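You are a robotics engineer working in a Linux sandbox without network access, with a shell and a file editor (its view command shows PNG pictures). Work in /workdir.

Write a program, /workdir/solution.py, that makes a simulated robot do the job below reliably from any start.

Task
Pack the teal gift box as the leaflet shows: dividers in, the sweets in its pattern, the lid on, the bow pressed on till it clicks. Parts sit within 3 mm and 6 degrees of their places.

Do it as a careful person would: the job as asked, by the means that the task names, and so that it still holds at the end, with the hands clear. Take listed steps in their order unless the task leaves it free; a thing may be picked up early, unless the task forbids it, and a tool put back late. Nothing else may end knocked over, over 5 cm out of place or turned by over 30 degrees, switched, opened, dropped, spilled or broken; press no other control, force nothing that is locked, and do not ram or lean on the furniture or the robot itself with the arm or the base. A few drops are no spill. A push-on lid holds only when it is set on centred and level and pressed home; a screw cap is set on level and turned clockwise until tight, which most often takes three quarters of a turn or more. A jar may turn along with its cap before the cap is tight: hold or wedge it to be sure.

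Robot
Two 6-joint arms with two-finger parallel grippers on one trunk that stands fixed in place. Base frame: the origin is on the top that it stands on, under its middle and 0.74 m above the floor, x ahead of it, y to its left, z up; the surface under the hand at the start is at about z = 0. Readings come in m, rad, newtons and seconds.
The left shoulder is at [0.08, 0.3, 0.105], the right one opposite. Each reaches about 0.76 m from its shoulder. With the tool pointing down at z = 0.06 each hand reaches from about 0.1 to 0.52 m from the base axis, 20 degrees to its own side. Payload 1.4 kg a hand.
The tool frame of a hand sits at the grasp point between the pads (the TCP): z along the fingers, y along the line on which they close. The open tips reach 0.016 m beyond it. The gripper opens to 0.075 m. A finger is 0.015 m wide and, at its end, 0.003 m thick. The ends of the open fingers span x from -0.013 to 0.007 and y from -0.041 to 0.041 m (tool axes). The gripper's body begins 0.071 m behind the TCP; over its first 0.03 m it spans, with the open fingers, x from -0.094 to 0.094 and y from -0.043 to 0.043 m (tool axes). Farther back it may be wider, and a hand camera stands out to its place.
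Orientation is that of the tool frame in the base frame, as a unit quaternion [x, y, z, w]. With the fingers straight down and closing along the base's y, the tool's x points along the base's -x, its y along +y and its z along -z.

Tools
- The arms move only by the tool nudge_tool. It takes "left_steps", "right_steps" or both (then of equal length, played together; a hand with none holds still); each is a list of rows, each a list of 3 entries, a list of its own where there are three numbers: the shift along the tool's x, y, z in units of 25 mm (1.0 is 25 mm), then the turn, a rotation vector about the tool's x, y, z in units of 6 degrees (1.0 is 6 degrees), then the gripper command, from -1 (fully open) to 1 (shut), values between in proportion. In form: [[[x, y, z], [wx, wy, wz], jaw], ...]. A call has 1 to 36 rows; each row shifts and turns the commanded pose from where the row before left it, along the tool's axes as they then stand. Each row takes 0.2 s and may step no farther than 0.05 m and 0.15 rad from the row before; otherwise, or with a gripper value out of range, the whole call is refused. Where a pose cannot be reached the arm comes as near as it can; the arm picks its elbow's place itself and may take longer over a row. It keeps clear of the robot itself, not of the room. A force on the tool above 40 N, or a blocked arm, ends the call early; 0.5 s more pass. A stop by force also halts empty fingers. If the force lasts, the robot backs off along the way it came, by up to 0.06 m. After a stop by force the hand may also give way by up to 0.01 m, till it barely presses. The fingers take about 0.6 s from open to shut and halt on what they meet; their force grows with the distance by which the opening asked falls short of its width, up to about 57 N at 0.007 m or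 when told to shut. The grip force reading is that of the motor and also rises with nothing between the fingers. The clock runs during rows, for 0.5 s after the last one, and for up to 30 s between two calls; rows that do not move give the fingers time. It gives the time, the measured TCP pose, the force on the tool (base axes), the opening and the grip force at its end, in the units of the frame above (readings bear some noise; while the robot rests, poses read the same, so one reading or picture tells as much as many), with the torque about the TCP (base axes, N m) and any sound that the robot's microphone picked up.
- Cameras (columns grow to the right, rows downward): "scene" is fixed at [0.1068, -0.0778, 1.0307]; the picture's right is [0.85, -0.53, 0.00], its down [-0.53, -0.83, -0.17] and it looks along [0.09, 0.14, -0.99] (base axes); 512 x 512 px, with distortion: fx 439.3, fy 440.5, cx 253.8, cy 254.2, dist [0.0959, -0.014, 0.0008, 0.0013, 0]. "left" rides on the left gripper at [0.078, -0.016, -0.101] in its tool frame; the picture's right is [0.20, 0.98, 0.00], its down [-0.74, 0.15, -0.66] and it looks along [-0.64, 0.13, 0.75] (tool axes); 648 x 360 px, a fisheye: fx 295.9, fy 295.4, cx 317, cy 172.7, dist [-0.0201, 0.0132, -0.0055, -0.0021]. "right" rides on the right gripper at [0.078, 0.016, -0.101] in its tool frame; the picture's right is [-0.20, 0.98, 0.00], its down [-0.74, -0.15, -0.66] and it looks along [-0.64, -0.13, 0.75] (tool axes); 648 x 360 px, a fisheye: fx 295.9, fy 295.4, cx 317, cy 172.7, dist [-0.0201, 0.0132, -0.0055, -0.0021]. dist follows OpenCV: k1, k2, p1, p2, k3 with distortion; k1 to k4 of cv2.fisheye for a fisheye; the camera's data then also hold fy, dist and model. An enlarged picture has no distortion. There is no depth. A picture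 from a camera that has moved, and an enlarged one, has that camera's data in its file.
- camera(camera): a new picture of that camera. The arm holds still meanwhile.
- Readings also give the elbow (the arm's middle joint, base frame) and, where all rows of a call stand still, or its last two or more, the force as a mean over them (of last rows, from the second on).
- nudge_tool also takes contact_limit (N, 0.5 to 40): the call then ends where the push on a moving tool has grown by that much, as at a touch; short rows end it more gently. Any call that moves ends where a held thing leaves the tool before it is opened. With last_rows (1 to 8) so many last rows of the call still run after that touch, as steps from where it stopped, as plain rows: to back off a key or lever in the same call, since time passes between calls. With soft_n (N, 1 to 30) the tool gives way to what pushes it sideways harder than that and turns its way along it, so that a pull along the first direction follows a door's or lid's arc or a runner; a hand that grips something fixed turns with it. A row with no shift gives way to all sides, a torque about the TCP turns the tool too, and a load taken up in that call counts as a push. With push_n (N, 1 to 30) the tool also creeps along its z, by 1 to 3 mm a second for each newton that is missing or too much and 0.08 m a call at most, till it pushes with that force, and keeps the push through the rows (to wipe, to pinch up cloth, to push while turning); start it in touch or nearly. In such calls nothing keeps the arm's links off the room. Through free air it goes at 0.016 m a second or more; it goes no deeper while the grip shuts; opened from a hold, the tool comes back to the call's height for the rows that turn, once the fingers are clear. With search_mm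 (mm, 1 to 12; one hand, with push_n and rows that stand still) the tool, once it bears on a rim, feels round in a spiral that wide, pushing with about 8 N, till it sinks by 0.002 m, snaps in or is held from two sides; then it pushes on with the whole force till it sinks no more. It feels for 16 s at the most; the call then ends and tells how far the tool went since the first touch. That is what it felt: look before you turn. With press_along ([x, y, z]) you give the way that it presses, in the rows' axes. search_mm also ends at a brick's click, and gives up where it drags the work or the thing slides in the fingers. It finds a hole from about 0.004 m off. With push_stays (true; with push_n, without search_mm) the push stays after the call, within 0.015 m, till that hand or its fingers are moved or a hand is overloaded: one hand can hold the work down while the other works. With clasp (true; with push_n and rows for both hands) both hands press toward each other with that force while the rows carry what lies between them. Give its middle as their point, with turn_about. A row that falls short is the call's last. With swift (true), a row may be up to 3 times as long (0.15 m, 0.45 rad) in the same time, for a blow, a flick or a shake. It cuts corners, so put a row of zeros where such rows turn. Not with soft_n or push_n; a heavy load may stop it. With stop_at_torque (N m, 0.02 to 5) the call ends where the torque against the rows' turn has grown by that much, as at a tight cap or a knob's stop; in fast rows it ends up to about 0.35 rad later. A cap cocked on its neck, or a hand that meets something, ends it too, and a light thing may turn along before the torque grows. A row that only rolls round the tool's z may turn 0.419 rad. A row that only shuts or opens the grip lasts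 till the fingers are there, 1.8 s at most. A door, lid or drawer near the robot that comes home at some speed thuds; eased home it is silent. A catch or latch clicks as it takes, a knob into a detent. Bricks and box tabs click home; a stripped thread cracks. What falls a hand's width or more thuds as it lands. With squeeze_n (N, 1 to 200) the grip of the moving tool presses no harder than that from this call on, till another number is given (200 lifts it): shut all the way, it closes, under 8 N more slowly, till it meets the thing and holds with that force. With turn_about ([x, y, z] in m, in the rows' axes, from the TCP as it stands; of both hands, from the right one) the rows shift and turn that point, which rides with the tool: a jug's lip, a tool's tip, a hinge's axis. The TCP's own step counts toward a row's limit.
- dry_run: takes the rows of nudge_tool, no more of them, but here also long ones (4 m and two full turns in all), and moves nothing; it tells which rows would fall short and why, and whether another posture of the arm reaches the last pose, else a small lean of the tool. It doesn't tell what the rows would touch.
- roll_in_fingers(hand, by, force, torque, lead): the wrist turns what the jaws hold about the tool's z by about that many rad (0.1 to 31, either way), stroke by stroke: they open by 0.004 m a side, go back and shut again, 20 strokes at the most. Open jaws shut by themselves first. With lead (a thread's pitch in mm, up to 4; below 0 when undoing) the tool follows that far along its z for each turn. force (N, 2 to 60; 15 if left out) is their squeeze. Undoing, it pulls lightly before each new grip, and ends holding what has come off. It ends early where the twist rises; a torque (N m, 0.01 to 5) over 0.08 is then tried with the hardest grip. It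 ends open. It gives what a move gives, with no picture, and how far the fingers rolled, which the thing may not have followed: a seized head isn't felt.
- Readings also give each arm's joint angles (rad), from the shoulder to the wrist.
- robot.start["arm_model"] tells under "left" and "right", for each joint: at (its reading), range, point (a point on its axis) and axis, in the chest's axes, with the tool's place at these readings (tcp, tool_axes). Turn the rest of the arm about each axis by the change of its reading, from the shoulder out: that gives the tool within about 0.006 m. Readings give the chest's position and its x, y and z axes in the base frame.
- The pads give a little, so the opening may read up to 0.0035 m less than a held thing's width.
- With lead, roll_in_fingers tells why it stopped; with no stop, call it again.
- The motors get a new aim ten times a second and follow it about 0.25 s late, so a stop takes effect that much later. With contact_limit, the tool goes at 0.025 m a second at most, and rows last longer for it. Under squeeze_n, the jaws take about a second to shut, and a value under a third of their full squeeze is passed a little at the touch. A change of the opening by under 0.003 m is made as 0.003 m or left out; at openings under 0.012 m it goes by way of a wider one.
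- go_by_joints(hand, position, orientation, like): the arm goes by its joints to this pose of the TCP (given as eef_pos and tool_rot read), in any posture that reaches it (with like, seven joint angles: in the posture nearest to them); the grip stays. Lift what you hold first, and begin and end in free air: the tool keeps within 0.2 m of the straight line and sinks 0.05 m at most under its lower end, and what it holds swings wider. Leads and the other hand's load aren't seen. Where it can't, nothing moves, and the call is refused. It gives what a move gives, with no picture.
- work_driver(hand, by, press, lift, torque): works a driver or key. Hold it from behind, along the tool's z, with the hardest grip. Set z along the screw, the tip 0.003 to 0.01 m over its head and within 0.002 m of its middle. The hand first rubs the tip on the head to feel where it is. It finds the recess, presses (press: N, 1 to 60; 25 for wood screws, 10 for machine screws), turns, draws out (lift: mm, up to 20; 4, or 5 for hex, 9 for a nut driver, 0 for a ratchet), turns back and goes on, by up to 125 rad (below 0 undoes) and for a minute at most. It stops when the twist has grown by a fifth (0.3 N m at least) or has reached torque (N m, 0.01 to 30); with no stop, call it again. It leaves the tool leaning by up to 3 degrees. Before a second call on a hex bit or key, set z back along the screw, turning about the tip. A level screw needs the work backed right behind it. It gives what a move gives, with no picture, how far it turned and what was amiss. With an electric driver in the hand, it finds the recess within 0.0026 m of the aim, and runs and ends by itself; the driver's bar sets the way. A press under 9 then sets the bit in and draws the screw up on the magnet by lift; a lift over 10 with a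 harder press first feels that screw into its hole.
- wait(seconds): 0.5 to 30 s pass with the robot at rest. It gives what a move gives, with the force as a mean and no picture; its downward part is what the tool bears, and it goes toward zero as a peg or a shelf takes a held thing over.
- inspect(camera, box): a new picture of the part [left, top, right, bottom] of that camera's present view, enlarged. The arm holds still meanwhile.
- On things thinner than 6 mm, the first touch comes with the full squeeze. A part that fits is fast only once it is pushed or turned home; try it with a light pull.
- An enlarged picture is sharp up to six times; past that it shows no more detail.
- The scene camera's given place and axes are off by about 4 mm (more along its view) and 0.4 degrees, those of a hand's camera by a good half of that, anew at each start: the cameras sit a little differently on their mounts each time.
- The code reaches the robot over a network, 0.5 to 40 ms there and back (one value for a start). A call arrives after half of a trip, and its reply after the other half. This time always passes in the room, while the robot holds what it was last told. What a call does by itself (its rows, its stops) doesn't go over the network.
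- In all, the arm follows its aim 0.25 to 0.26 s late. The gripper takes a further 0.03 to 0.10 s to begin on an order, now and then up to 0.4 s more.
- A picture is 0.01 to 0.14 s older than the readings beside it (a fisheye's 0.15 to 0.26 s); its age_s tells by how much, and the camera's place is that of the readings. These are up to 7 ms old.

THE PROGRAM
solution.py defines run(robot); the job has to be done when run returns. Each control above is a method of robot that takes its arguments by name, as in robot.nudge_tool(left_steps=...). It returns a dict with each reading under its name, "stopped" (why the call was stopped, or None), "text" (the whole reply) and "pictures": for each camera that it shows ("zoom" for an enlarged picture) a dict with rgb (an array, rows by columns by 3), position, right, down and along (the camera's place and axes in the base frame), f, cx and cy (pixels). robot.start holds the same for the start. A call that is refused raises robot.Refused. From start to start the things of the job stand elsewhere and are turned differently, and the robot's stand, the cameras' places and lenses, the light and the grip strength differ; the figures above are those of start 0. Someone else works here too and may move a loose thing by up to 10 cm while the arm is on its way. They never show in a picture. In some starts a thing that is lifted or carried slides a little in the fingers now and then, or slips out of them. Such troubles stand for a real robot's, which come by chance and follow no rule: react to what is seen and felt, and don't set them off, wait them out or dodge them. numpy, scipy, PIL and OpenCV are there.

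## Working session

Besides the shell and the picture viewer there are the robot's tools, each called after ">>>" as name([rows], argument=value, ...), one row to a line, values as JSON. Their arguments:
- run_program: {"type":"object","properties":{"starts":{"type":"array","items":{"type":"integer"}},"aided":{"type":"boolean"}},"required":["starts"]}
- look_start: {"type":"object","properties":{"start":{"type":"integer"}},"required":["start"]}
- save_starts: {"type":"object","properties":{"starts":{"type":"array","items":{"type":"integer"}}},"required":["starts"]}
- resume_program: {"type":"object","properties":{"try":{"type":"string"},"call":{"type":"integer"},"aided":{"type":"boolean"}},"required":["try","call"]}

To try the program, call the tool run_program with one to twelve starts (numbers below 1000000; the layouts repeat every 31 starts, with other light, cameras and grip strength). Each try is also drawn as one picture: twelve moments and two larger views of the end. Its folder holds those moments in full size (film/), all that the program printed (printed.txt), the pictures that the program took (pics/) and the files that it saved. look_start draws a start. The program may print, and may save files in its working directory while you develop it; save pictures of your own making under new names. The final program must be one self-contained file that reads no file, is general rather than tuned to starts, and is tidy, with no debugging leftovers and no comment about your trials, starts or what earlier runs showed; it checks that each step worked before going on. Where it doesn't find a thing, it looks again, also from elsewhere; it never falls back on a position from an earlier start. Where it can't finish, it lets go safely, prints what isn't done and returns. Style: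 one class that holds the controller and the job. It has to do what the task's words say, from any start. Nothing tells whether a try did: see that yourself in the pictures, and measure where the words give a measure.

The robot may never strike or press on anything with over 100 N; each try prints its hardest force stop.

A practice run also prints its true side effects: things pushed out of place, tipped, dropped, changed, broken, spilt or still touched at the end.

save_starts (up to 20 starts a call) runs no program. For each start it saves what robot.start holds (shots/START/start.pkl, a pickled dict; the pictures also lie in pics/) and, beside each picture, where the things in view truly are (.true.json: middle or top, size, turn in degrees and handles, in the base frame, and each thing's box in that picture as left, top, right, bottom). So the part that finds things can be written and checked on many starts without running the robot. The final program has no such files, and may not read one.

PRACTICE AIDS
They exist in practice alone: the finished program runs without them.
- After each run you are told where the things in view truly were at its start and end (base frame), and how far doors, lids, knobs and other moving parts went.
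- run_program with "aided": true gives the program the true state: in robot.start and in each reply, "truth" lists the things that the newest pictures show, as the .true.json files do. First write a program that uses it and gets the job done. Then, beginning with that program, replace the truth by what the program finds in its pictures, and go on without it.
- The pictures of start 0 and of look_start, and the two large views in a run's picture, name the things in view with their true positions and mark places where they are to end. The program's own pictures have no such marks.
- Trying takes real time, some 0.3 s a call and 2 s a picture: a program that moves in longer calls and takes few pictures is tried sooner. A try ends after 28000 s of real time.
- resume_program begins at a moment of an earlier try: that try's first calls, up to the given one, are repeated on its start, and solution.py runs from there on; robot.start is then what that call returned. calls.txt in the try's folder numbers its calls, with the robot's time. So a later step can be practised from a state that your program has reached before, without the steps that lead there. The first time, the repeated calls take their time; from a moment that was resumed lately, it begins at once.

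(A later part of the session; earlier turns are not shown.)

```bash
cd /workdir && ls && wc -l src/*.py && cat src/a_geom.py src/b_fit.py
```

```text
A.npy
Ts.pkl
a1.txt
a2.txt
bowfit.pkl
boxfits.pkl
build.py
bx0.py
dev.py
e1.py
e10.py
e2.py
e3.py
e4.py
e5.py
e6.py
e7.py
e8.py
e9.py
ed.py
ev.py
ex2.py
exlib.py
kin.py
lay.py
lg.sh
m1.py
mont.py
odd.sh
off.py
p1.py
pics
runs
shots
sm.sh
solution.py
src
src_023
src_old
start0
t.py
t1.py
t10.py
t11.py
t12.py
t12b.py
t13.py
t14.py
t15.py
t16.py
t17.py
t18.py
t19.py
t2.py
t20.py
t21.py
t22.py
t23.py
t24.py
t25.py
t26.py
t27.py
t28.py
t29.py
t3.py
t30.py
t31.py
t32.py
t33.py
t34.py
t35.py
t36.py
t37.py
t38.py
t39.py
t4.py
t5.py
t6.py
t7.py
t8.py
t9.py
tr.py
v
  229 src/a_geom.py
  204 src/b_fit.py
   60 src/c_kin.py
   78 src/d_parts.py
  175 src/e_find.py
  385 src/f_robot.py
  499 src/g_job.py
 1630 total
"""Packs the gift box: dividers, sweets, lid and bow, guided by the hand cameras."""
import itertools
from types import SimpleNamespace

import cv2
import numpy as np
from scipy import ndimage, optimize
from scipy.spatial import ConvexHull
from scipy.spatial.transform import Rotation

MM = 0.001
DEG = np.pi / 180
UP = np.array([0.0, 0.0, 1.0])


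# ---------------------------------------------------------------- poses

def pose(position=(0, 0, 0), turn=(0, 0, 0)):
    """A 4x4 pose from a position and a rotation vector or matrix."""
    T = np.eye(4)
    turn = np.array(turn, float)
    T[:3, :3] = turn if turn.ndim == 2 else cv2.Rodrigues(turn)[0]
    T[:3, 3] = position
    return T


def inv(T):
    return pose(-T[:3, :3].T @ T[:3, 3], T[:3, :3].T)


def apply(T, points):
    return np.asarray(points) @ T[:3, :3].T + T[:3, 3]


def rotvec(R):
    return Rotation.from_matrix(R[:3, :3]).as_rotvec()


def gap(A, B):
    """Shift and turn that lead from pose B to pose A, in their common frame."""
    return np.r_[A[:3, 3] - B[:3, 3], rotvec(A[:3, :3] @ B[:3, :3].T)]


def moved(T, step):
    """The pose T shifted and turned about its own origin, along the outer frame's axes."""
    step = np.r_[step, np.zeros(6 - len(step))]
    return pose(T[:3, 3] + step[:3], pose(turn=step[3:])[:3, :3] @ T[:3, :3])


def raised(T, height):
    return moved(T, UP * height)


def flat(x, y, yaw=0.0, z=0.0):
    return pose((x, y, z), UP * yaw)


def yaw_of(T):
    return np.arctan2(T[1, 0], T[0, 0])


def wrap(angle, period=2 * np.pi):
    return (angle + period / 2) % period - period / 2


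def norm(v):
    return np.linalg.norm(v, axis=-1)


def unit(v):
    return v / np.maximum(norm(v), 1e-12)[..., None]


# ---------------------------------------------------------------- cameras

def given_pose(picture):
    axes = np.column_stack([picture["right"], picture["down"], picture["along"]])
    return pose(picture["position"], Rotation.from_matrix(axes).as_matrix())


def lens_radius(picture, angle):
    """Distance from the picture's centre, in focal lengths, of a ray at this angle to the axis."""
    if picture.get("model") == "fisheye":
        k, a = picture["dist"], angle ** 2
        return angle * (1 + a * (k[0] + a * (k[1] + a * (k[2] + a * k[3]))))
    return np.tan(angle)


def radial_warp(picture, xy):
    if picture.get("model") != "radial":
        return xy
    k1, k2, p1, p2, k3 = picture["dist"]
    x, y = xy[..., 0], xy[..., 1]
    r = np.minimum(x * x + y * y, 1.5)
    gain = 1 + r * (k1 + r * (k2 + r * k3))
    return np.stack([x * gain + 2 * p1 * x * y + p2 * (r + 2 * x * x),
                     y * gain + 2 * p2 * x * y + p1 * (r + 2 * y * y)], -1)


def project(picture, points):
    """Pixels of points given in the camera's frame."""
    points = np.asarray(points, float)
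    angle = np.minimum(np.arctan2(norm(points[..., :2]), points[..., 2]), 1.4)
    xy = radial_warp(picture, unit(points[..., :2]) * lens_radius(picture, angle)[..., None])
    return xy * (picture["f"], picture.get("fy", picture["f"])) + (picture["cx"], picture["cy"])


def rays(picture, pixels):
    """Unit rays, in the camera's frame, through these pixels."""
    seen = np.asarray(pixels, float) - (picture["cx"], picture["cy"])
    seen = xy = seen / (picture["f"], picture.get("fy", picture["f"]))
    for _ in range(6 if picture.get("model") == "radial" else 0):
        xy = xy + seen - radial_warp(picture, xy)
    radius = norm(xy)
    angle = np.arctan(radius)
    for _ in range(5 if picture.get("model") == "fisheye" else 0):
        angle = np.minimum(angle + radius - lens_radius(picture, angle), 1.4)
    return np.concatenate([unit(xy) * np.sin(angle)[..., None], np.cos(angle)[..., None]], -1)


def in_view(picture, pixels, margin=0):
    height, width = picture["rgb"].shape[:2]
    u, v = pixels[..., 0], pixels[..., 1]
    inside = (u >= margin) & (v >= margin) & (u <= width - 1 - margin) & (v <= height - 1 - margin)
    if picture.get("model") == "fisheye":
        inside &= np.hypot(u - picture["cx"], v - picture["cy"]) < 0.48 * width - margin
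    return inside


def on_plane(picture, camera, pixels, height):
    """Where the rays through these pixels meet a level plane."""
    way = rays(picture, pixels) @ camera[:3, :3].T
    return camera[:3, 3] + way * ((height - camera[2, 3]) / np.minimum(way[..., 2], -1e-3))[..., None]


def sample(image, pixels):
    flat_pixels = np.asarray(pixels, np.float32).reshape(-1, 2)
    count = len(flat_pixels)
    grid = np.zeros((count // 1000 + 1, 1000, 2), np.float32)
    grid.reshape(-1, 2)[:count] = flat_pixels
    values = cv2.remap(image, grid, None, cv2.INTER_LINEAR, borderMode=cv2.BORDER_REPLICATE)
    return values.reshape((-1,) + image.shape[2:])[:count].reshape(pixels.shape[:-1] + image.shape[2:])


# ---------------------------------------------------------------- solids

def solid(corners):
    """The convex hull of these corners: its planes, its edges and the two planes at each edge."""
    corners = np.array(corners, float)
    hull = ConvexHull(corners)
    edges, sides = [], []
    for face, neighbours in enumerate(hull.neighbors):
        for k, other in enumerate(neighbours):
            if other > face and hull.equations[face, :3] @ hull.equations[other, :3] < 0.99999:
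                edges.append(corners[np.delete(hull.simplices[face], k)])
                sides.append(hull.equations[[face, other]])
    planes = hull.equations[np.unique(hull.equations.round(6), axis=0, return_index=True)[1]]
    return {"corners": corners[hull.vertices], "planes": planes,
            "edges": np.array(edges), "sides": np.array(sides)}


def placed(T, solids):
    back = inv(T)
    return [{"corners": apply(T, s["corners"]), "planes": s["planes"] @ back,
             "edges": apply(T, s["edges"]), "sides": s["sides"] @ back} for s in solids]


def corners_of(solids):
    return np.concatenate([s["corners"] for s in solids])


def veils(solids):
    """Solids in a camera's frame, drawn toward it so that they hide all that overlaps them."""
    return [solid(0.1 * s["corners"]) for s in solids]


def first_hit(solids, origin, ways):
    """How far each ray goes till it meets one of the solids (infinite where it meets none)."""
    best = np.full(len(ways), np.inf)
    for s in solids:
        slope = ways @ s["planes"][:, :3].T
        reach = -(s["planes"] @ np.r_[origin, 1]) / np.where(np.abs(slope) < 1e-12, 1e-12, slope)
        enter = np.where(slope < 0, reach, -np.inf).max(1)
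        leave = np.where(slope < 0, np.inf, reach).min(1)
        best = np.where((enter < leave) & (enter > 0), np.minimum(best, enter), best)
    return best


def shadow(picture, blockers):
    """A mask of the pixels that these solids, given in the camera's frame, hide or come close to."""
    height, width = picture["rgb"].shape[:2]
    pixels = np.stack(np.meshgrid(np.arange(2, width, 4), np.arange(2, height, 4)), -1)
    hidden = np.isfinite(first_hit(blockers, np.zeros(3), rays(picture, pixels).reshape(-1, 3)))
    hidden = ndimage.binary_dilation(hidden.reshape(pixels.shape[:2]))
    return cv2.resize(hidden.astype(np.uint8), (width, height), interpolation=cv2.INTER_NEAREST)


def outline(picture, T, solids, blockers=(), spacing=4.0, clear=3.0):
    """Visible outline of solids at pose T in the camera's frame; blockers are in that frame too.

    Returns points in the solids' frame and the outward normals in the picture.
    """
    eye = inv(T)[:3, 3]
    edges = []
    for s in solids:
        facing = s["sides"] @ np.r_[eye, 1] > 0
        edges.append(s["edges"][facing[:, 0] != facing[:, 1]])
    edges = np.concatenate(edges)
    length = norm(np.diff(project(picture, apply(T, edges)), axis=1)[:, 0])
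    counts = np.clip(np.round(length / spacing), 1, 400).astype(int)
    index = np.repeat(np.arange(len(edges)), counts)
    share = (np.arange(len(index)) - np.repeat(np.cumsum(counts) - counts, counts) + 0.5) / counts[index]
    way = edges[index, 1] - edges[index, 0]
    points = edges[index, 0] + way * share[:, None]
    pixels = project(picture, apply(T, points))
    keep = in_view(picture, pixels, 4)
    points, pixels, way = points[keep], pixels[keep], way[keep]
    normals = unit(project(picture, apply(T, points + 1e-4 * unit(way))) - pixels)[:, ::-1] * (1, -1)

    def covered(offset):
        return np.isfinite(first_hit(solids, eye, rays(picture, pixels + offset * normals) @ T[:3, :3]))

    ahead, behind = covered(0.15), covered(-0.15)
    normals[ahead] *= -1
    keep = (ahead != behind) & ~covered(clear)
    depth = norm(points - eye)
    for offset in (-clear, 0, clear):
        keep &= first_hit(blockers, np.zeros(3), rays(picture, pixels + offset * normals)) > depth
    return points[keep], normals[keep]


# ---------------------------------------------------------------- fitting outlines

def tint(picture, name):
    """A map that is above zero where the picture has this colour."""
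    maps = picture.setdefault("maps", {})
    if name not in maps:
        rgb = picture["rgb"].astype(np.float32)
        red, green, blue = np.moveaxis(cv2.GaussianBlur(rgb, (0, 0), 0.7), 2, 0)
        if name == "rgb":
            maps[name] = rgb
        elif name == "teal":
            maps[name] = (0.6 * green + 0.4 * blue - red) / (green + red + 12) - 0.13
        elif name == "veiled teal":
            teal = tint(picture, "teal")
            maps[name] = 2 * (teal - np.median(teal[(teal < -0.05) & (green >= np.median(green))]) - 0.06)
        elif name == "gold":
            maps[name] = np.minimum((green - blue) / (green + blue + 20) - 0.27,
                                    (green - 0.62 * red) / (red + 12))
        elif name == "red":
            maps[name] = (red - np.maximum(green, blue)) / (red + green + 12) - 0.36
        elif name == "trim":
            maps[name] = 0.5 * np.log((red + 10) * (green + 10) / (blue + 10) ** 2)
        elif name == "dark":
            maps[name] = -np.log(red + green + 10)
        elif name == "rough":
            shade = np.log(red + green + blue + 60)
            grain = np.abs(shade - cv2.GaussianBlur(shade, (0, 0), 1.5))
            maps[name] = 0.25 * np.log(cv2.GaussianBlur(grain, (0, 0), 1.5) + 0.006)
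    return maps[name]


def find_edges(picture, colour, pixels, normals, reach):
    """Per point, the offset along its normal at which the colour ends (nan where it does not)."""
    if colour in ("rough", "trim"):
        return (find_borders if colour == "rough" else find_lines)(picture, pixels, normals, reach)
    steps = np.arange(-reach - 2, reach + 2.1, 0.5)
    spots = pixels[:, None] + normals[:, None] * steps[:, None]
    along = normals[:, ::-1] * (1, -1)
    profile = sample(tint(picture, colour), spots)
    drop = profile[:, :-7] - profile[:, 7:]
    middle = steps[3:-4] + 0.25
    if colour == "dark":
        ends = (drop > 0.2) & (drop >= 0.6 * drop.max(1, keepdims=True))
    else:
        ends = (drop > 0.08) & (profile[:, :-7] > -0.07) & (profile[:, 7:] < -0.04)
    ends &= drop >= ndimage.maximum_filter1d(np.where(ends, drop, 0), 5, axis=1)
    offset = middle[np.where(ends, np.abs(middle), 1e6).argmin(1)]
    window = np.arange(-2.5, 2.6, 0.5)
    for _ in range(2):
        spots = pixels[:, None] + normals[:, None] * (offset[:, None] + window)[..., None]
        rgb = sum(sample(tint(picture, "rgb"), spots + k * along[:, None]) for k in (-1, 0, 1))
        inside, outside = rgb[:, :2].mean(1), rgb[:, -2:].mean(1)
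        contrast = inside - outside
        if colour != "dark":
            grey = unit(outside + 1)
            contrast = contrast - 0.8 * grey * (contrast * grey).sum(1, keepdims=True)
        share = ((rgb - outside[:, None]) * contrast[:, None]).sum(2)
        share /= np.maximum(((inside - outside) * contrast).sum(1), 1)[:, None]
        offset = offset + np.clip(0.5 * np.clip(share, -0.1, 1.1).sum(1) - 2.75, -1.5, 1.5)
    good = ends.any(1) & in_view(picture, pixels + normals * offset[:, None], 3)
    return np.where(good, offset, np.nan)


def find_borders(picture, pixels, normals, reach):
    """Like find_edges for a thing of any colour: the nearest sharp step with a smooth outside."""
    steps = np.arange(-reach - 1.5, reach + 8.1, 0.5)
    spots = pixels[:, None] + normals[:, None] * steps[:, None]
    along = normals[:, None, ::-1] * (1, -1)
    shade = np.log(sum(sample(tint(picture, "rgb"), spots + k * along) for k in (-1, 0, 1)) + 60)
    slope = norm(shade[:, 4:] - shade[:, :-4])
    peak = slope[:, 1:-13]
    outside = np.max([slope[:, 7 + k:slope.shape[1] - 7 + k] for k in range(8)], axis=0)
    ends = (peak > 0.07) & (peak >= slope[:, :-14]) & (peak > slope[:, 2:-12]) & (outside < 0.4 * peak)
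    bend = np.minimum(slope[:, :-14] - 2 * peak + slope[:, 2:-12], -1e-6)
    middle = steps[3:-15] + np.where(ends, 0.25 * (slope[:, :-14] - slope[:, 2:-12]) / bend, 0)
    best = np.where(ends, np.abs(middle), 1e6).argmin(1)
    return np.where(ends.any(1), middle[np.arange(len(best)), best], np.nan)


def find_lines(picture, pixels, normals, reach):
    """Like find_edges for the middle of the nearest thin line that is yellower than both its sides."""
    steps = np.arange(-reach - 4.5, reach + 4.6, 0.5)
    spots = pixels[:, None] + normals[:, None] * steps[:, None]
    along = normals[:, None, ::-1] * (1, -1)
    profile = np.mean([sample(tint(picture, "trim"), spots + k * along) for k in range(-4, 5, 2)], axis=0)
    profile = ndimage.gaussian_filter1d(profile, 1.2, axis=1)
    peak, before, after = profile[:, 9:-9], profile[:, 8:-10], profile[:, 10:-8]
    sides = np.maximum(*(np.minimum(profile[:, k:k - 18], profile[:, k + 2:k - 16]) for k in (1, 15)))
    lines = (peak - sides > 0.012) & (peak >= before) & (peak > after)
    middle = steps[9:-9] + np.where(lines, 0.25 * (before - after) / np.minimum(before - 2 * peak + after, -1e-9), 0)
    best = np.where(lines, np.abs(middle), 1e6).argmin(1)
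    return np.where(lines.any(1), middle[np.arange(len(best)), best], np.nan)


def spread(shift, turn):
    """Covariance of a pose from its deviations in mm and degrees (one or three of each)."""
    return np.diag(np.r_[np.ones(3) * shift * MM, np.ones(3) * turn * DEG] ** 2)


def step_of(T):
    return np.r_[T[:3, 3], rotvec(T)]


def stepped(T, step):
    return T @ pose(step[:3], step[3:])


def pixel_slopes(picture, T, points, normals):
    """How far each point moves along its normal for each small step of the pose T."""
    base = project(picture, apply(T, points))
    moves = [project(picture, apply(stepped(T, 1e-5 * e), points)) - base for e in np.eye(6)]
    return np.stack([(m * normals).sum(1) for m in moves], 1) / 1e-5


def fit_outline(pictures, solids, colour, guess, covariance, blockers=()):
    """Pose of solids in the frame of a camera, from the edges of their colour in its pictures.

    Distances are in pixels of the first picture, which is the widest.
    """
    T = search_outline(pictures[0], solids, colour, guess, covariance, blockers)[1]
    slender = np.ptp(corners_of(solids)[:, 1]) < 5 * MM
    prior = np.linalg.inv(covariance)
    information, share, count = np.zeros((6, 6)), 0.0, 0
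    grain = 2.5 if colour == "rough" else 1.0
    for reach in grain * np.array([8, 5, 3, 2]):
        if slender and reach == 3:
            T = search_lengthwise(pictures[0], solids, colour, T, (inv(T) @ guess)[0, 3], covariance[0, 0] ** 0.5, blockers)
        found, expected = [], 0
        for picture in pictures:
            zoom = picture["f"] / pictures[0]["f"]
            points, normals = outline(picture, T, solids, blockers, 4.0 * zoom ** 0.5)
            if len(points) < 3:
                continue
            pixels = project(picture, apply(T, points))
            offset = find_edges(picture, colour, pixels, normals, reach * zoom)
            good = np.isfinite(offset)
            expected += len(points)
            aims = pixels[good] + normals[good] * offset[good, None]
            found.append((picture, points[good], normals[good], aims, zoom ** 0.5))
        if sum(len(f[1]) for f in found) < 6:
            return SimpleNamespace(pose=guess, share=0.0, count=0, information=np.zeros((6, 6)))
        for scale in np.array([0.6, 0.4, 0.25, 0.2]) * reach:
            slopes = np.concatenate([pixel_slopes(p, T, x, n) / z for p, x, n, _, z in found])
            miss = np.concatenate([((a - project(p, apply(T, x))) * n).sum(1) / z for p, x, n, a, z in found])
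            weight = 1 / (1 + (miss / scale) ** 2) ** 2 / (0.6 + 0.5 * scale) ** 2
            information = slopes.T @ (slopes * weight[:, None])
            pull = slopes.T @ (weight * miss) - prior @ step_of(inv(guess) @ T)
            T = stepped(T, np.linalg.solve(information + prior, pull))
        count = int((np.abs(miss) < grain).sum())
        share = count / expected
    return SimpleNamespace(pose=T, share=share, count=count, information=information)


def search_outline(picture, solids, colour, guess, covariance, blockers=(), tries=3000):
    """The score and pose, among those that the covariance allows, whose outline suits the picture best."""
    random = np.random.default_rng(1)
    shade, inward = tint(picture, colour), 1.5
    if colour == "trim":
        shade, inward = 4 * shade, 0
    elif colour not in ("dark", "rough"):
        shade = np.clip(shade, -0.1, 0.1) * 2
    root, centre, T, score = np.linalg.cholesky(covariance), np.zeros(6), guess, np.zeros(1)
    for width, blur in ((1.0, 2.0), (0.5, 1.5), (0.25, 1.0), (0.1, 0.7)):
        points, normals = outline(picture, T, solids, blockers, 6.0)
        if len(points) < 6:
            break
        keep = random.permutation(len(points))[:120]
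        points, normals = points[keep], normals[keep]
        base = project(picture, apply(T, points))
        slopes = np.stack([project(picture, apply(stepped(T, 1e-5 * e), points)) - base for e in np.eye(6)])
        draws = random.normal(size=(tries, 6)) * width * random.uniform(0.3, 1.3, (tries, 1))
        draws[0] = 0
        pixels = base + np.tensordot(draws @ root.T, slopes / 1e-5, 1)
        soft = cv2.GaussianBlur(shade, (0, 0), blur)
        drop = sample(soft, pixels - inward * blur * normals) - sample(soft, pixels + (1.5 if inward else 4) * blur * normals)
        score = (np.clip(drop, -0.1, 0.3) * in_view(picture, pixels)).mean(1)
        score -= 0.001 * ((draws + centre) ** 2).sum(1)
        centre = centre + draws[np.argmax(score)]
        T = stepped(guess, root @ centre)
    return score.max(), T


def search_lengthwise(picture, solids, colour, T, expected, deviation, blockers):
    """The pose T of a thin plate, slid along its x to where it covers most of its colour.

    Seen along its length, such a plate shows too little of its ends for the edges to tell that.
    """
    reach = min(3 * deviation + MM, 0.03)
    half, thickness, height = corners_of(solids).max(0)
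    grid = np.meshgrid(np.arange(-half - reach, half + reach, 0.7 * MM) + expected,
                       np.array([-0.6, 0.6]) * thickness, np.linspace(0.1, 0.95, 6) * height)
    points = apply(T, np.stack(grid, -1).reshape(-1, 3))
    points = points[in_view(picture, project(picture, points), 2)]
    points = points[first_hit(blockers, np.zeros(3), unit(points)) > norm(points)]
    shade = tint(picture, colour)
    ground = cv2.morphologyEx(cv2.GaussianBlur(shade, (0, 0), 2.5), cv2.MORPH_OPEN, np.ones((71, 71), np.uint8))
    worth = np.clip(sample(shade - np.maximum(ground, -0.17), project(picture, points)) / 0.04 - 2, -1, 1)
    shifts = np.linspace(-reach, reach, 2 * int(reach / (0.7 * MM)) + 1)
    scores = [worth[np.isfinite(first_hit(solids, inv(T)[:3, 3] - (expected + shift, 0, 0), unit(points) @ T[:3, :3]))].sum()
              for shift in shifts]
    search_lengthwise.last = (shifts, np.array(scores))  #dev
    return T @ pose((expected + shifts[np.argmax(scores - 3 * (shifts / deviation) ** 2)], 0, 0))
```

```bash
cd /workdir && cat src/d_parts.py src/e_find.py
```

```text
# ---------------------------------------------------------------- the parts and the hand

def slab(*levels):
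    """A solid through level rectangles, each given as half length, half width and height in mm."""
    return solid([(i * a * MM, j * b * MM, z * MM) for a, b, z in levels for i in (-1, 1) for j in (-1, 1)])


def lathe(levels, sides=20):
    """A round solid through level circles, each given as radius and height in mm."""
    turns = np.arange(sides) * 2 * np.pi / sides
    return solid([(r * MM * np.cos(a), r * MM * np.sin(a), z * MM) for r, z in levels for a in turns])


def upright(profile, thickness):
    """A plate that stands on the x axis, from the corners (x, z) of its face in mm."""
    return solid([(x * MM, side * thickness / 2 * MM, z * MM) for x, z in profile for side in (-1, 1)])


def divider_shape(half, notches, notched_up):
    """A divider, with its origin in the middle of its lower edge."""
    cuts = [-half] + [x + side * 1.9 for x in notches for side in (-1, 1)] + [half]
    pieces = [[(-half + 1.2, 0), (half - 1.2, 0), (half, 1.2), (half, 9), (-half, 9), (-half, 1.2)]]
    for a, b in zip(cuts[::2], cuts[1::2]):
        bevels = [(1.2, 16.8) if abs(x) == half else (1.7, 15.0) for x in (a, b)]
        pieces.append([(a, 8), (b, 8), (b, bevels[1][1]), (b - bevels[1][0], 18),
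                       (a + bevels[0][0], 18), (a, bevels[0][1])])
    return [upright([(x, z if notched_up else 18 - z) for x, z in piece], 3.0) for piece in pieces]


def loop_ring(count, width, profile):
    """Ribbon loops in a ring, from the corners (radius, height) of a loop's side view in mm."""
    return [placed(flat(0, 0, 2 * np.pi * k / count), [upright(profile, width)])[0] for k in range(count)]


def wire_frame(half_length, half_width, height):
    """The four thin lines of a level rectangle, given in mm."""
    return [placed(flat(x * MM, y * MM), [slab((a, b, height - 0.15), (a, b, height + 0.15))])[0] for side in (-1, 1)
            for x, y, a, b in ((side * half_length, 0, 0.15, half_width), (0, side * half_width, half_length, 0.15))]


def finger_shapes(opening, margin=0.0):
    """Both fingers in the tool frame, grown by a margin in mm."""
    levels = [(15.8 + margin, -5.5, 0.0, 2.85), (-12, -25, 0.25, 7.55), (-38, -47, 2.3, 18.4)]
    if margin:
        levels.append((-50, -57, 3.2, 23.0))
    return [solid([(x * MM, side * (opening / 2 + y * MM), z * MM) for z, back, inner, outer in pair
                   for x in (6.3 + margin, back - margin) for y in (inner - margin, outer + margin)])
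            for pair in zip(levels, levels[1:]) for side in (-1, 1)]


PALM = placed(pose((-0.023, 0, 0)), [slab((37, 90, -42), (37, 90, -70)), slab((37, 50, -70), (37, 50, -200))])
BOX = [slab((101, 77.5, 0), (101.5, 78, 0.5), (101.5, 78, 4), (101, 77.5, 4.5)),
       slab((96.5, 73.1, 1), (96.5, 73.1, 23.6), (95, 71.55, 26))]
DIVIDERS = {"long": divider_shape(92.0, (-47, 0, 47), True), "short": divider_shape(68.5, (-23.5, 23.5), False)}
SWEET = [lathe([(14.7 * np.cos(a), 14.2 + 14.9 * np.sin(a)) for a in np.radians([-20, 0, 18, 36, 54, 70, 85])]),
         lathe([(13.0, 0.0), (16.8, 10.3)])]
STUD = [lathe([(9, 38.1), (9, 52), (7.55, 54.2)], 12)]
LID_LINES = wire_frame(100.2, 76.85, 37.3) + wire_frame(100.15, 76.65, 2.0)
BOW = (loop_ring(8, 10.0, [(4, 3.7), (19.1, 7), (20.2, 7.2), (21.4, 8.2), (22.2, 9.8), (22.5, 11.5), (22.1, 13),
                           (21.3, 13.8), (20.1, 13.7)])
       + loop_ring(6, 8.5, [(3, 13.4), (16.3, 22.7), (16.9, 23.6), (16.8, 25.2), (16.2, 27.2), (15.1, 29),
                            (13.9, 30.2), (12.9, 30.3), (12.3, 29.4)])
       + [lathe([(12.2, 0), (14.5, 1.7), (9, 13)])])
CAMERA_HOUSING = placed(pose((0.07, 0, 0)), [slab((25, 35, -87), (25, 35, -130))])
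HAND_CORNERS = MM * np.array([(10, 66, -42), (10, -66, -42), (-50, 60, -42), (-50, -60, -42), (97, -16, -87)])
BOX_WALLS = [placed(flat(x * MM, y * MM), [slab((a, b, 0), (a, b, 26))])[0]
             for x, y, a, b in ((94.5, 0, 2, 73), (-94.5, 0, 2, 73), (0, 71, 96.5, 2), (0, -71, 96.5, 2))]
POLE = [slab((50, 50, 0), (50, 50, 90))]
FINGER_TIP = 0.0158
BALL = 0.0142
FLOOR = 0.005
FLANGE = 0.0045
LID_TOP = 0.038
PITCH = 0.047
PATTERN = ["CKPC", "KPPK", "CPKC"]
FLAVOURS = {"C": "chocolate", "K": "coconut", "P": "pink"}


# ---------------------------------------------------------------- finding things anywhere on the table

TABLE = (np.array([0.0, -0.62]), np.array([0.60, 0.68]))


def top_view(pictures, height, cell, bounds=TABLE):
    """Pictures laid flat on a level plane, the sharpest on top: rows run along y, columns along x."""
    xs, ys = (np.arange(low, high, cell) for low, high in zip(*bounds))
    points = np.stack(np.broadcast_arrays(xs[None], ys[:, None], height), -1)
    rgb, sharpness = np.zeros(points.shape, np.uint8), np.zeros(points.shape[:2])
    for picture in pictures:
        local = apply(inv(picture["camera"]), points[::4, ::4])
        pixels, depth = (cv2.resize(a, None, fx=4, fy=4)[2:len(ys) + 2, 2:len(xs) + 2]
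                         for a in (np.pad(b, ((0, 1), (0, 1), (0, 0)), "edge").astype(np.float32)
                                   for b in (project(picture, local), local)))
        sharp = picture["f"] / norm(depth) ** 2 * in_view(picture, pixels, 2) * (depth[..., 2] > 0.3 * norm(depth))
        if "hidden" in picture:
            sharp *= cv2.remap(picture["hidden"], pixels, None, cv2.INTER_NEAREST) == 0
        better = sharp > sharpness
        rgb[better] = cv2.remap(picture["rgb"], pixels, None, cv2.INTER_LINEAR)[better]
        sharpness[better] = sharp[better]
    seen = sharpness > 0
    rgb[~seen] = np.median(rgb[seen], axis=0) if seen.any() else 0
    return {"rgb": rgb, "seen": seen, "points": points + np.r_[cell / 2, cell / 2, 0], "cell": cell}


def stencil(view, yaw, half_length, half_width, size):
    """A square mask that shows a rectangle of this size in mm, turned by yaw."""
    steps = np.arange(-size, size + 1) * view["cell"] / MM
    x, y = np.meshgrid(steps, steps)
    along, across = x * np.cos(yaw) + y * np.sin(yaw), y * np.cos(yaw) - x * np.sin(yaw)
    inside = np.minimum(half_length - np.abs(along), half_width - np.abs(across))
    return np.clip(inside * MM / view["cell"] + 0.5, 0, 1).astype(np.float32)


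def patches(view, mask, close, trim, least):
    """The patches of a mask that lie wholly in view, each with its middle, size in mm and yaw.

    Gaps up to twice close are filled first, and then strands up to twice trim are dropped.
    """
    mask = mask.astype(np.uint8)
    for operation, radius in ((cv2.MORPH_CLOSE, close), (cv2.MORPH_OPEN, trim)):
        disc = cv2.getStructuringElement(cv2.MORPH_ELLIPSE, (2 * radius + 1,) * 2)
        mask = cv2.morphologyEx(mask, operation, disc)
    labels, _ = ndimage.label(mask)
    fringe = ndimage.binary_dilation(~view["seen"], iterations=3, border_value=1)
    found = []
    for label, window in enumerate(ndimage.find_objects(labels), 1):
        inside = labels[window] == label
        if inside.sum() >= least and not fringe[window][inside].any():
            points = view["points"][window][inside][:, :2]
            middle, sizes, angle = cv2.minAreaRect((points / MM).astype(np.float32))
            found.append(SimpleNamespace(
                middle=np.array(middle) * MM, length=max(sizes), width=min(sizes), area=inside.sum(),
                yaw=(angle + 90 * (sizes[1] > sizes[0])) * DEG))
    return found


def round_patches(view, mask, close, trim, low, high):
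    """Middles of the patches that a round thing makes, also seen at a slant; the roundest first."""
    found = [p for p in patches(view, mask, close, trim, 0.5 * low ** 2)
             if low < p.width < high and p.length < 2.6 * p.width and p.area > 0.65 * p.length * p.width]
    return [p.middle for p in sorted(found, key=lambda p: p.length / p.width)]


def find_box(pictures):
    """The pose at which the box's rim best suits the teal in the pictures."""
    view = top_view(pictures, 0.015, 3 * MM)
    teal = (tint(view, "veiled teal") > 0).astype(np.float32)
    best = (0.25, [])
    for yaw in np.arange(0, np.pi, 3 * DEG):
        inner, outer, around = (stencil(view, yaw, 99 + k, 75.5 + k, 50) for k in (-10, 0, 12))
        rim, ring = outer - inner, around - outer
        score = cv2.filter2D(teal, -1, rim / rim.sum() - ring / ring.sum(), borderType=cv2.BORDER_CONSTANT)
        spot = np.unravel_index(score.argmax(), score.shape)
        if score[spot] > best[0]:
            best = (score[spot], [flat(*view["points"][spot][:2], yaw)])
    return {"box": best[1]}


def find_dividers(pictures):
    view = top_view(pictures, 0.019, MM)
    streaks = patches(view, tint(view, "gold") > 0, 3, 0, 300)
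    return {kind: [flat(*p.middle, p.yaw, 0.008) for p in streaks
                   if -10 < p.length - length < 28 and p.width < 34 and p.area > 2.4 * p.length]
            for kind, length in (("long", 184), ("short", 137))}


def find_lid(pictures):
    """The lid is clear, so it is found by its gold stud."""
    view = top_view(pictures, 0.041, MM)
    return {"lid": [flat(*xy) for xy in round_patches(view, tint(view, "gold") > 0, 3, 1, 10, 25)]}


def find_bow(pictures):
    view = top_view(pictures, 0.012, MM)
    return {"bow": [flat(*xy) for xy in round_patches(view, tint(view, "red") > 0, 4, 5, 38, 60)]}


def find_sweets(pictures, bounds=TABLE):
    """Sweets are round patches that are dark brown, pink or speckled."""
    view = top_view(pictures, 0.018, MM, bounds)
    red, green, blue = np.moveaxis(cv2.GaussianBlur(view["rgb"].astype(np.float32), (0, 0), 1.5), 2, 0)
    other = (tint(view, "teal") > 0) | (tint(view, "gold") > 0)
    pink = ((red - green) / (red + green + 12) > 0.17) & (blue > np.maximum(0.92 * green, 0.36 * red))
    pink &= red > 0.7 * np.median(red)
    dark = (green < 0.42 * np.median(green)) & (red > green) & (red < 2.2 * green) & ~pink
    shade = np.log(view["rgb"].sum(2, dtype=np.float32) + 30)
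    grain = cv2.medianBlur(np.abs(shade - cv2.medianBlur(shade, 5)), 5)
    speckled = (grain > max(0.012, 2.5 * np.median(grain[view["seen"]]))) & ~dark & ~pink & ~other
    speckled &= green > 0.6 * np.median(green)
    dark &= green < 0.6 * cv2.medianBlur(view["rgb"][..., 1], 71)
    find_sweets.view = dict(view, masks=[dark, speckled, pink])  #dev
    return {kind: [flat(*xy, 0, 0.004) for xy in round_patches(view, mask, 2, 7, 21, 40)]
            for kind, mask in (("chocolate", dark), ("coconut", speckled), ("pink", pink))}


def flavour_at(picture, middle):
    """The flavour of the sweet whose ball has this middle in the camera's frame."""
    spots = np.stack(np.meshgrid(*[np.linspace(-7, 7, 15) * MM] * 2, 0), -1) + middle
    red, green, blue = np.median(sample(tint(picture, "rgb"), project(picture, spots)).reshape(-1, 3), axis=0)
    light = np.percentile(picture["rgb"][..., 1], 75)
    flavour_at.last = (red, green, blue, light)  #dev
    if red < 1.42 * green and red > 0.42 * light:
        return "coconut"
    return "chocolate" if blue < 0.85 * green or red < 0.35 * light else "pink"


# ---------------------------------------------------------------- the leaflet's steps

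def part_kind(name, finder, places, **traits):
    """How a kind of part is found, seen, held and set down. Lengths among the traits are in mm.

    marks: solids that a hand's camera fits, with their colour and whether they need a close-up;
    turns: how many turned poses are alike where it is taken and where it is put; holds: the x and yaw
    at which the fingers may take it; tips: their height on it; width: what a sound grip reads;
    opening, parting: of the fingers before and after; entry: the straight way down to its place;
    radius: what a turn's error acts on; leeway: how far from its place it may seem, sideways and upward.
    """
    usual = {"holds": [(0, 0)], "squeeze": 200, "radius": 0, "presses": (), "travel": 95, "yaw_step": None,
             "slender": False, "leeway": (2.4, 3), "found_within": spread((5, 5, 0.5), 0.1),
             "lands_within": spread(1.5, (0.3, 1, 1))}
    return SimpleNamespace(name=name, finder=finder, places=places, shape=traits["marks"][0][0], **{**usual, **traits})


def divider_kind(name, half, offsets, places):
    return part_kind(name, find_dividers, places, marks=[(DIVIDERS[name], "gold", False)], slender=True, turns=(2, 2),
                     holds=[(x, 0) for x in offsets], tips=7, width=(0.9, 6), opening=24, parting=16, top=18, entry=27,
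                     radius=half, leeway=(5, 5), found_within=spread((7, 5, 0.4), (0.3, 0.3, 2)),
                     held_within=spread((1, 0.1, 0.6), (0.2, 0.4, 0.15)), slides_within=spread((6, 0.3, 5), (0.5, 6, 0.5)))


def sweet_kind(flavour):
    cells = [flat((column - 1.5) * PITCH, (1 - row) * PITCH, 0, FLOOR) for row, letters in enumerate(PATTERN)
             for column, letter in enumerate(letters) if FLAVOURS[letter] == flavour]
    return part_kind(flavour, find_sweets, cells, marks=[(SWEET, "rough", True)], turns=(24, 24), tips=16,
                     width=(25, 28.3), opening=46, parting=33.5, squeeze=3, top=29.5, entry=26,
                     lands_within=spread((2, 2, 0.3), 0.1), held_within=spread((1, 0.3, 1), 0.2),
                     slides_within=spread((2.5, 0.3, 1.5), 0.2))


STEPS = [
    divider_kind("long", 92, (-35, 35, 72), [flat(0, side * PITCH / 2, 0, FLOOR) for side in (-1, 1)]),
    divider_kind("short", 68, (-9, 37), [flat(k * PITCH, 0, np.pi / 2, FLOOR) for k in (0, -1, 1)]),
    sweet_kind("chocolate"), sweet_kind("coconut"), sweet_kind("pink"),
    part_kind("lid", find_lid, [flat(0, 0, 0, FLANGE)], marks=[(STUD, "gold", True), (LID_LINES, "trim", False)],
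              turns=(2, 2), holds=[(0, yaw) for yaw in range(15, 180, 30)], yaw_step=5, tips=41, width=(13, 22),
              opening=40, parting=34, top=54, entry=33, radius=100, presses=(12,), travel=115,
              held_within=spread(1, 1), slides_within=spread(4, 4)),
    part_kind("bow", find_bow, [flat(0, 0, 0, FLANGE + LID_TOP)], marks=[(BOW, "red", True)],
              turns=(2, 2), holds=[(0, yaw) for yaw in range(0, 180, 45)], yaw_step=15, tips=4, width=(36, 50),
              opening=64, parting=60, top=30, entry=34, presses=(18, 24, 30, 35), travel=105,
              held_within=spread((1, 0.7, 1), 1.5), slides_within=spread((4, 2, 4), 6))]
```

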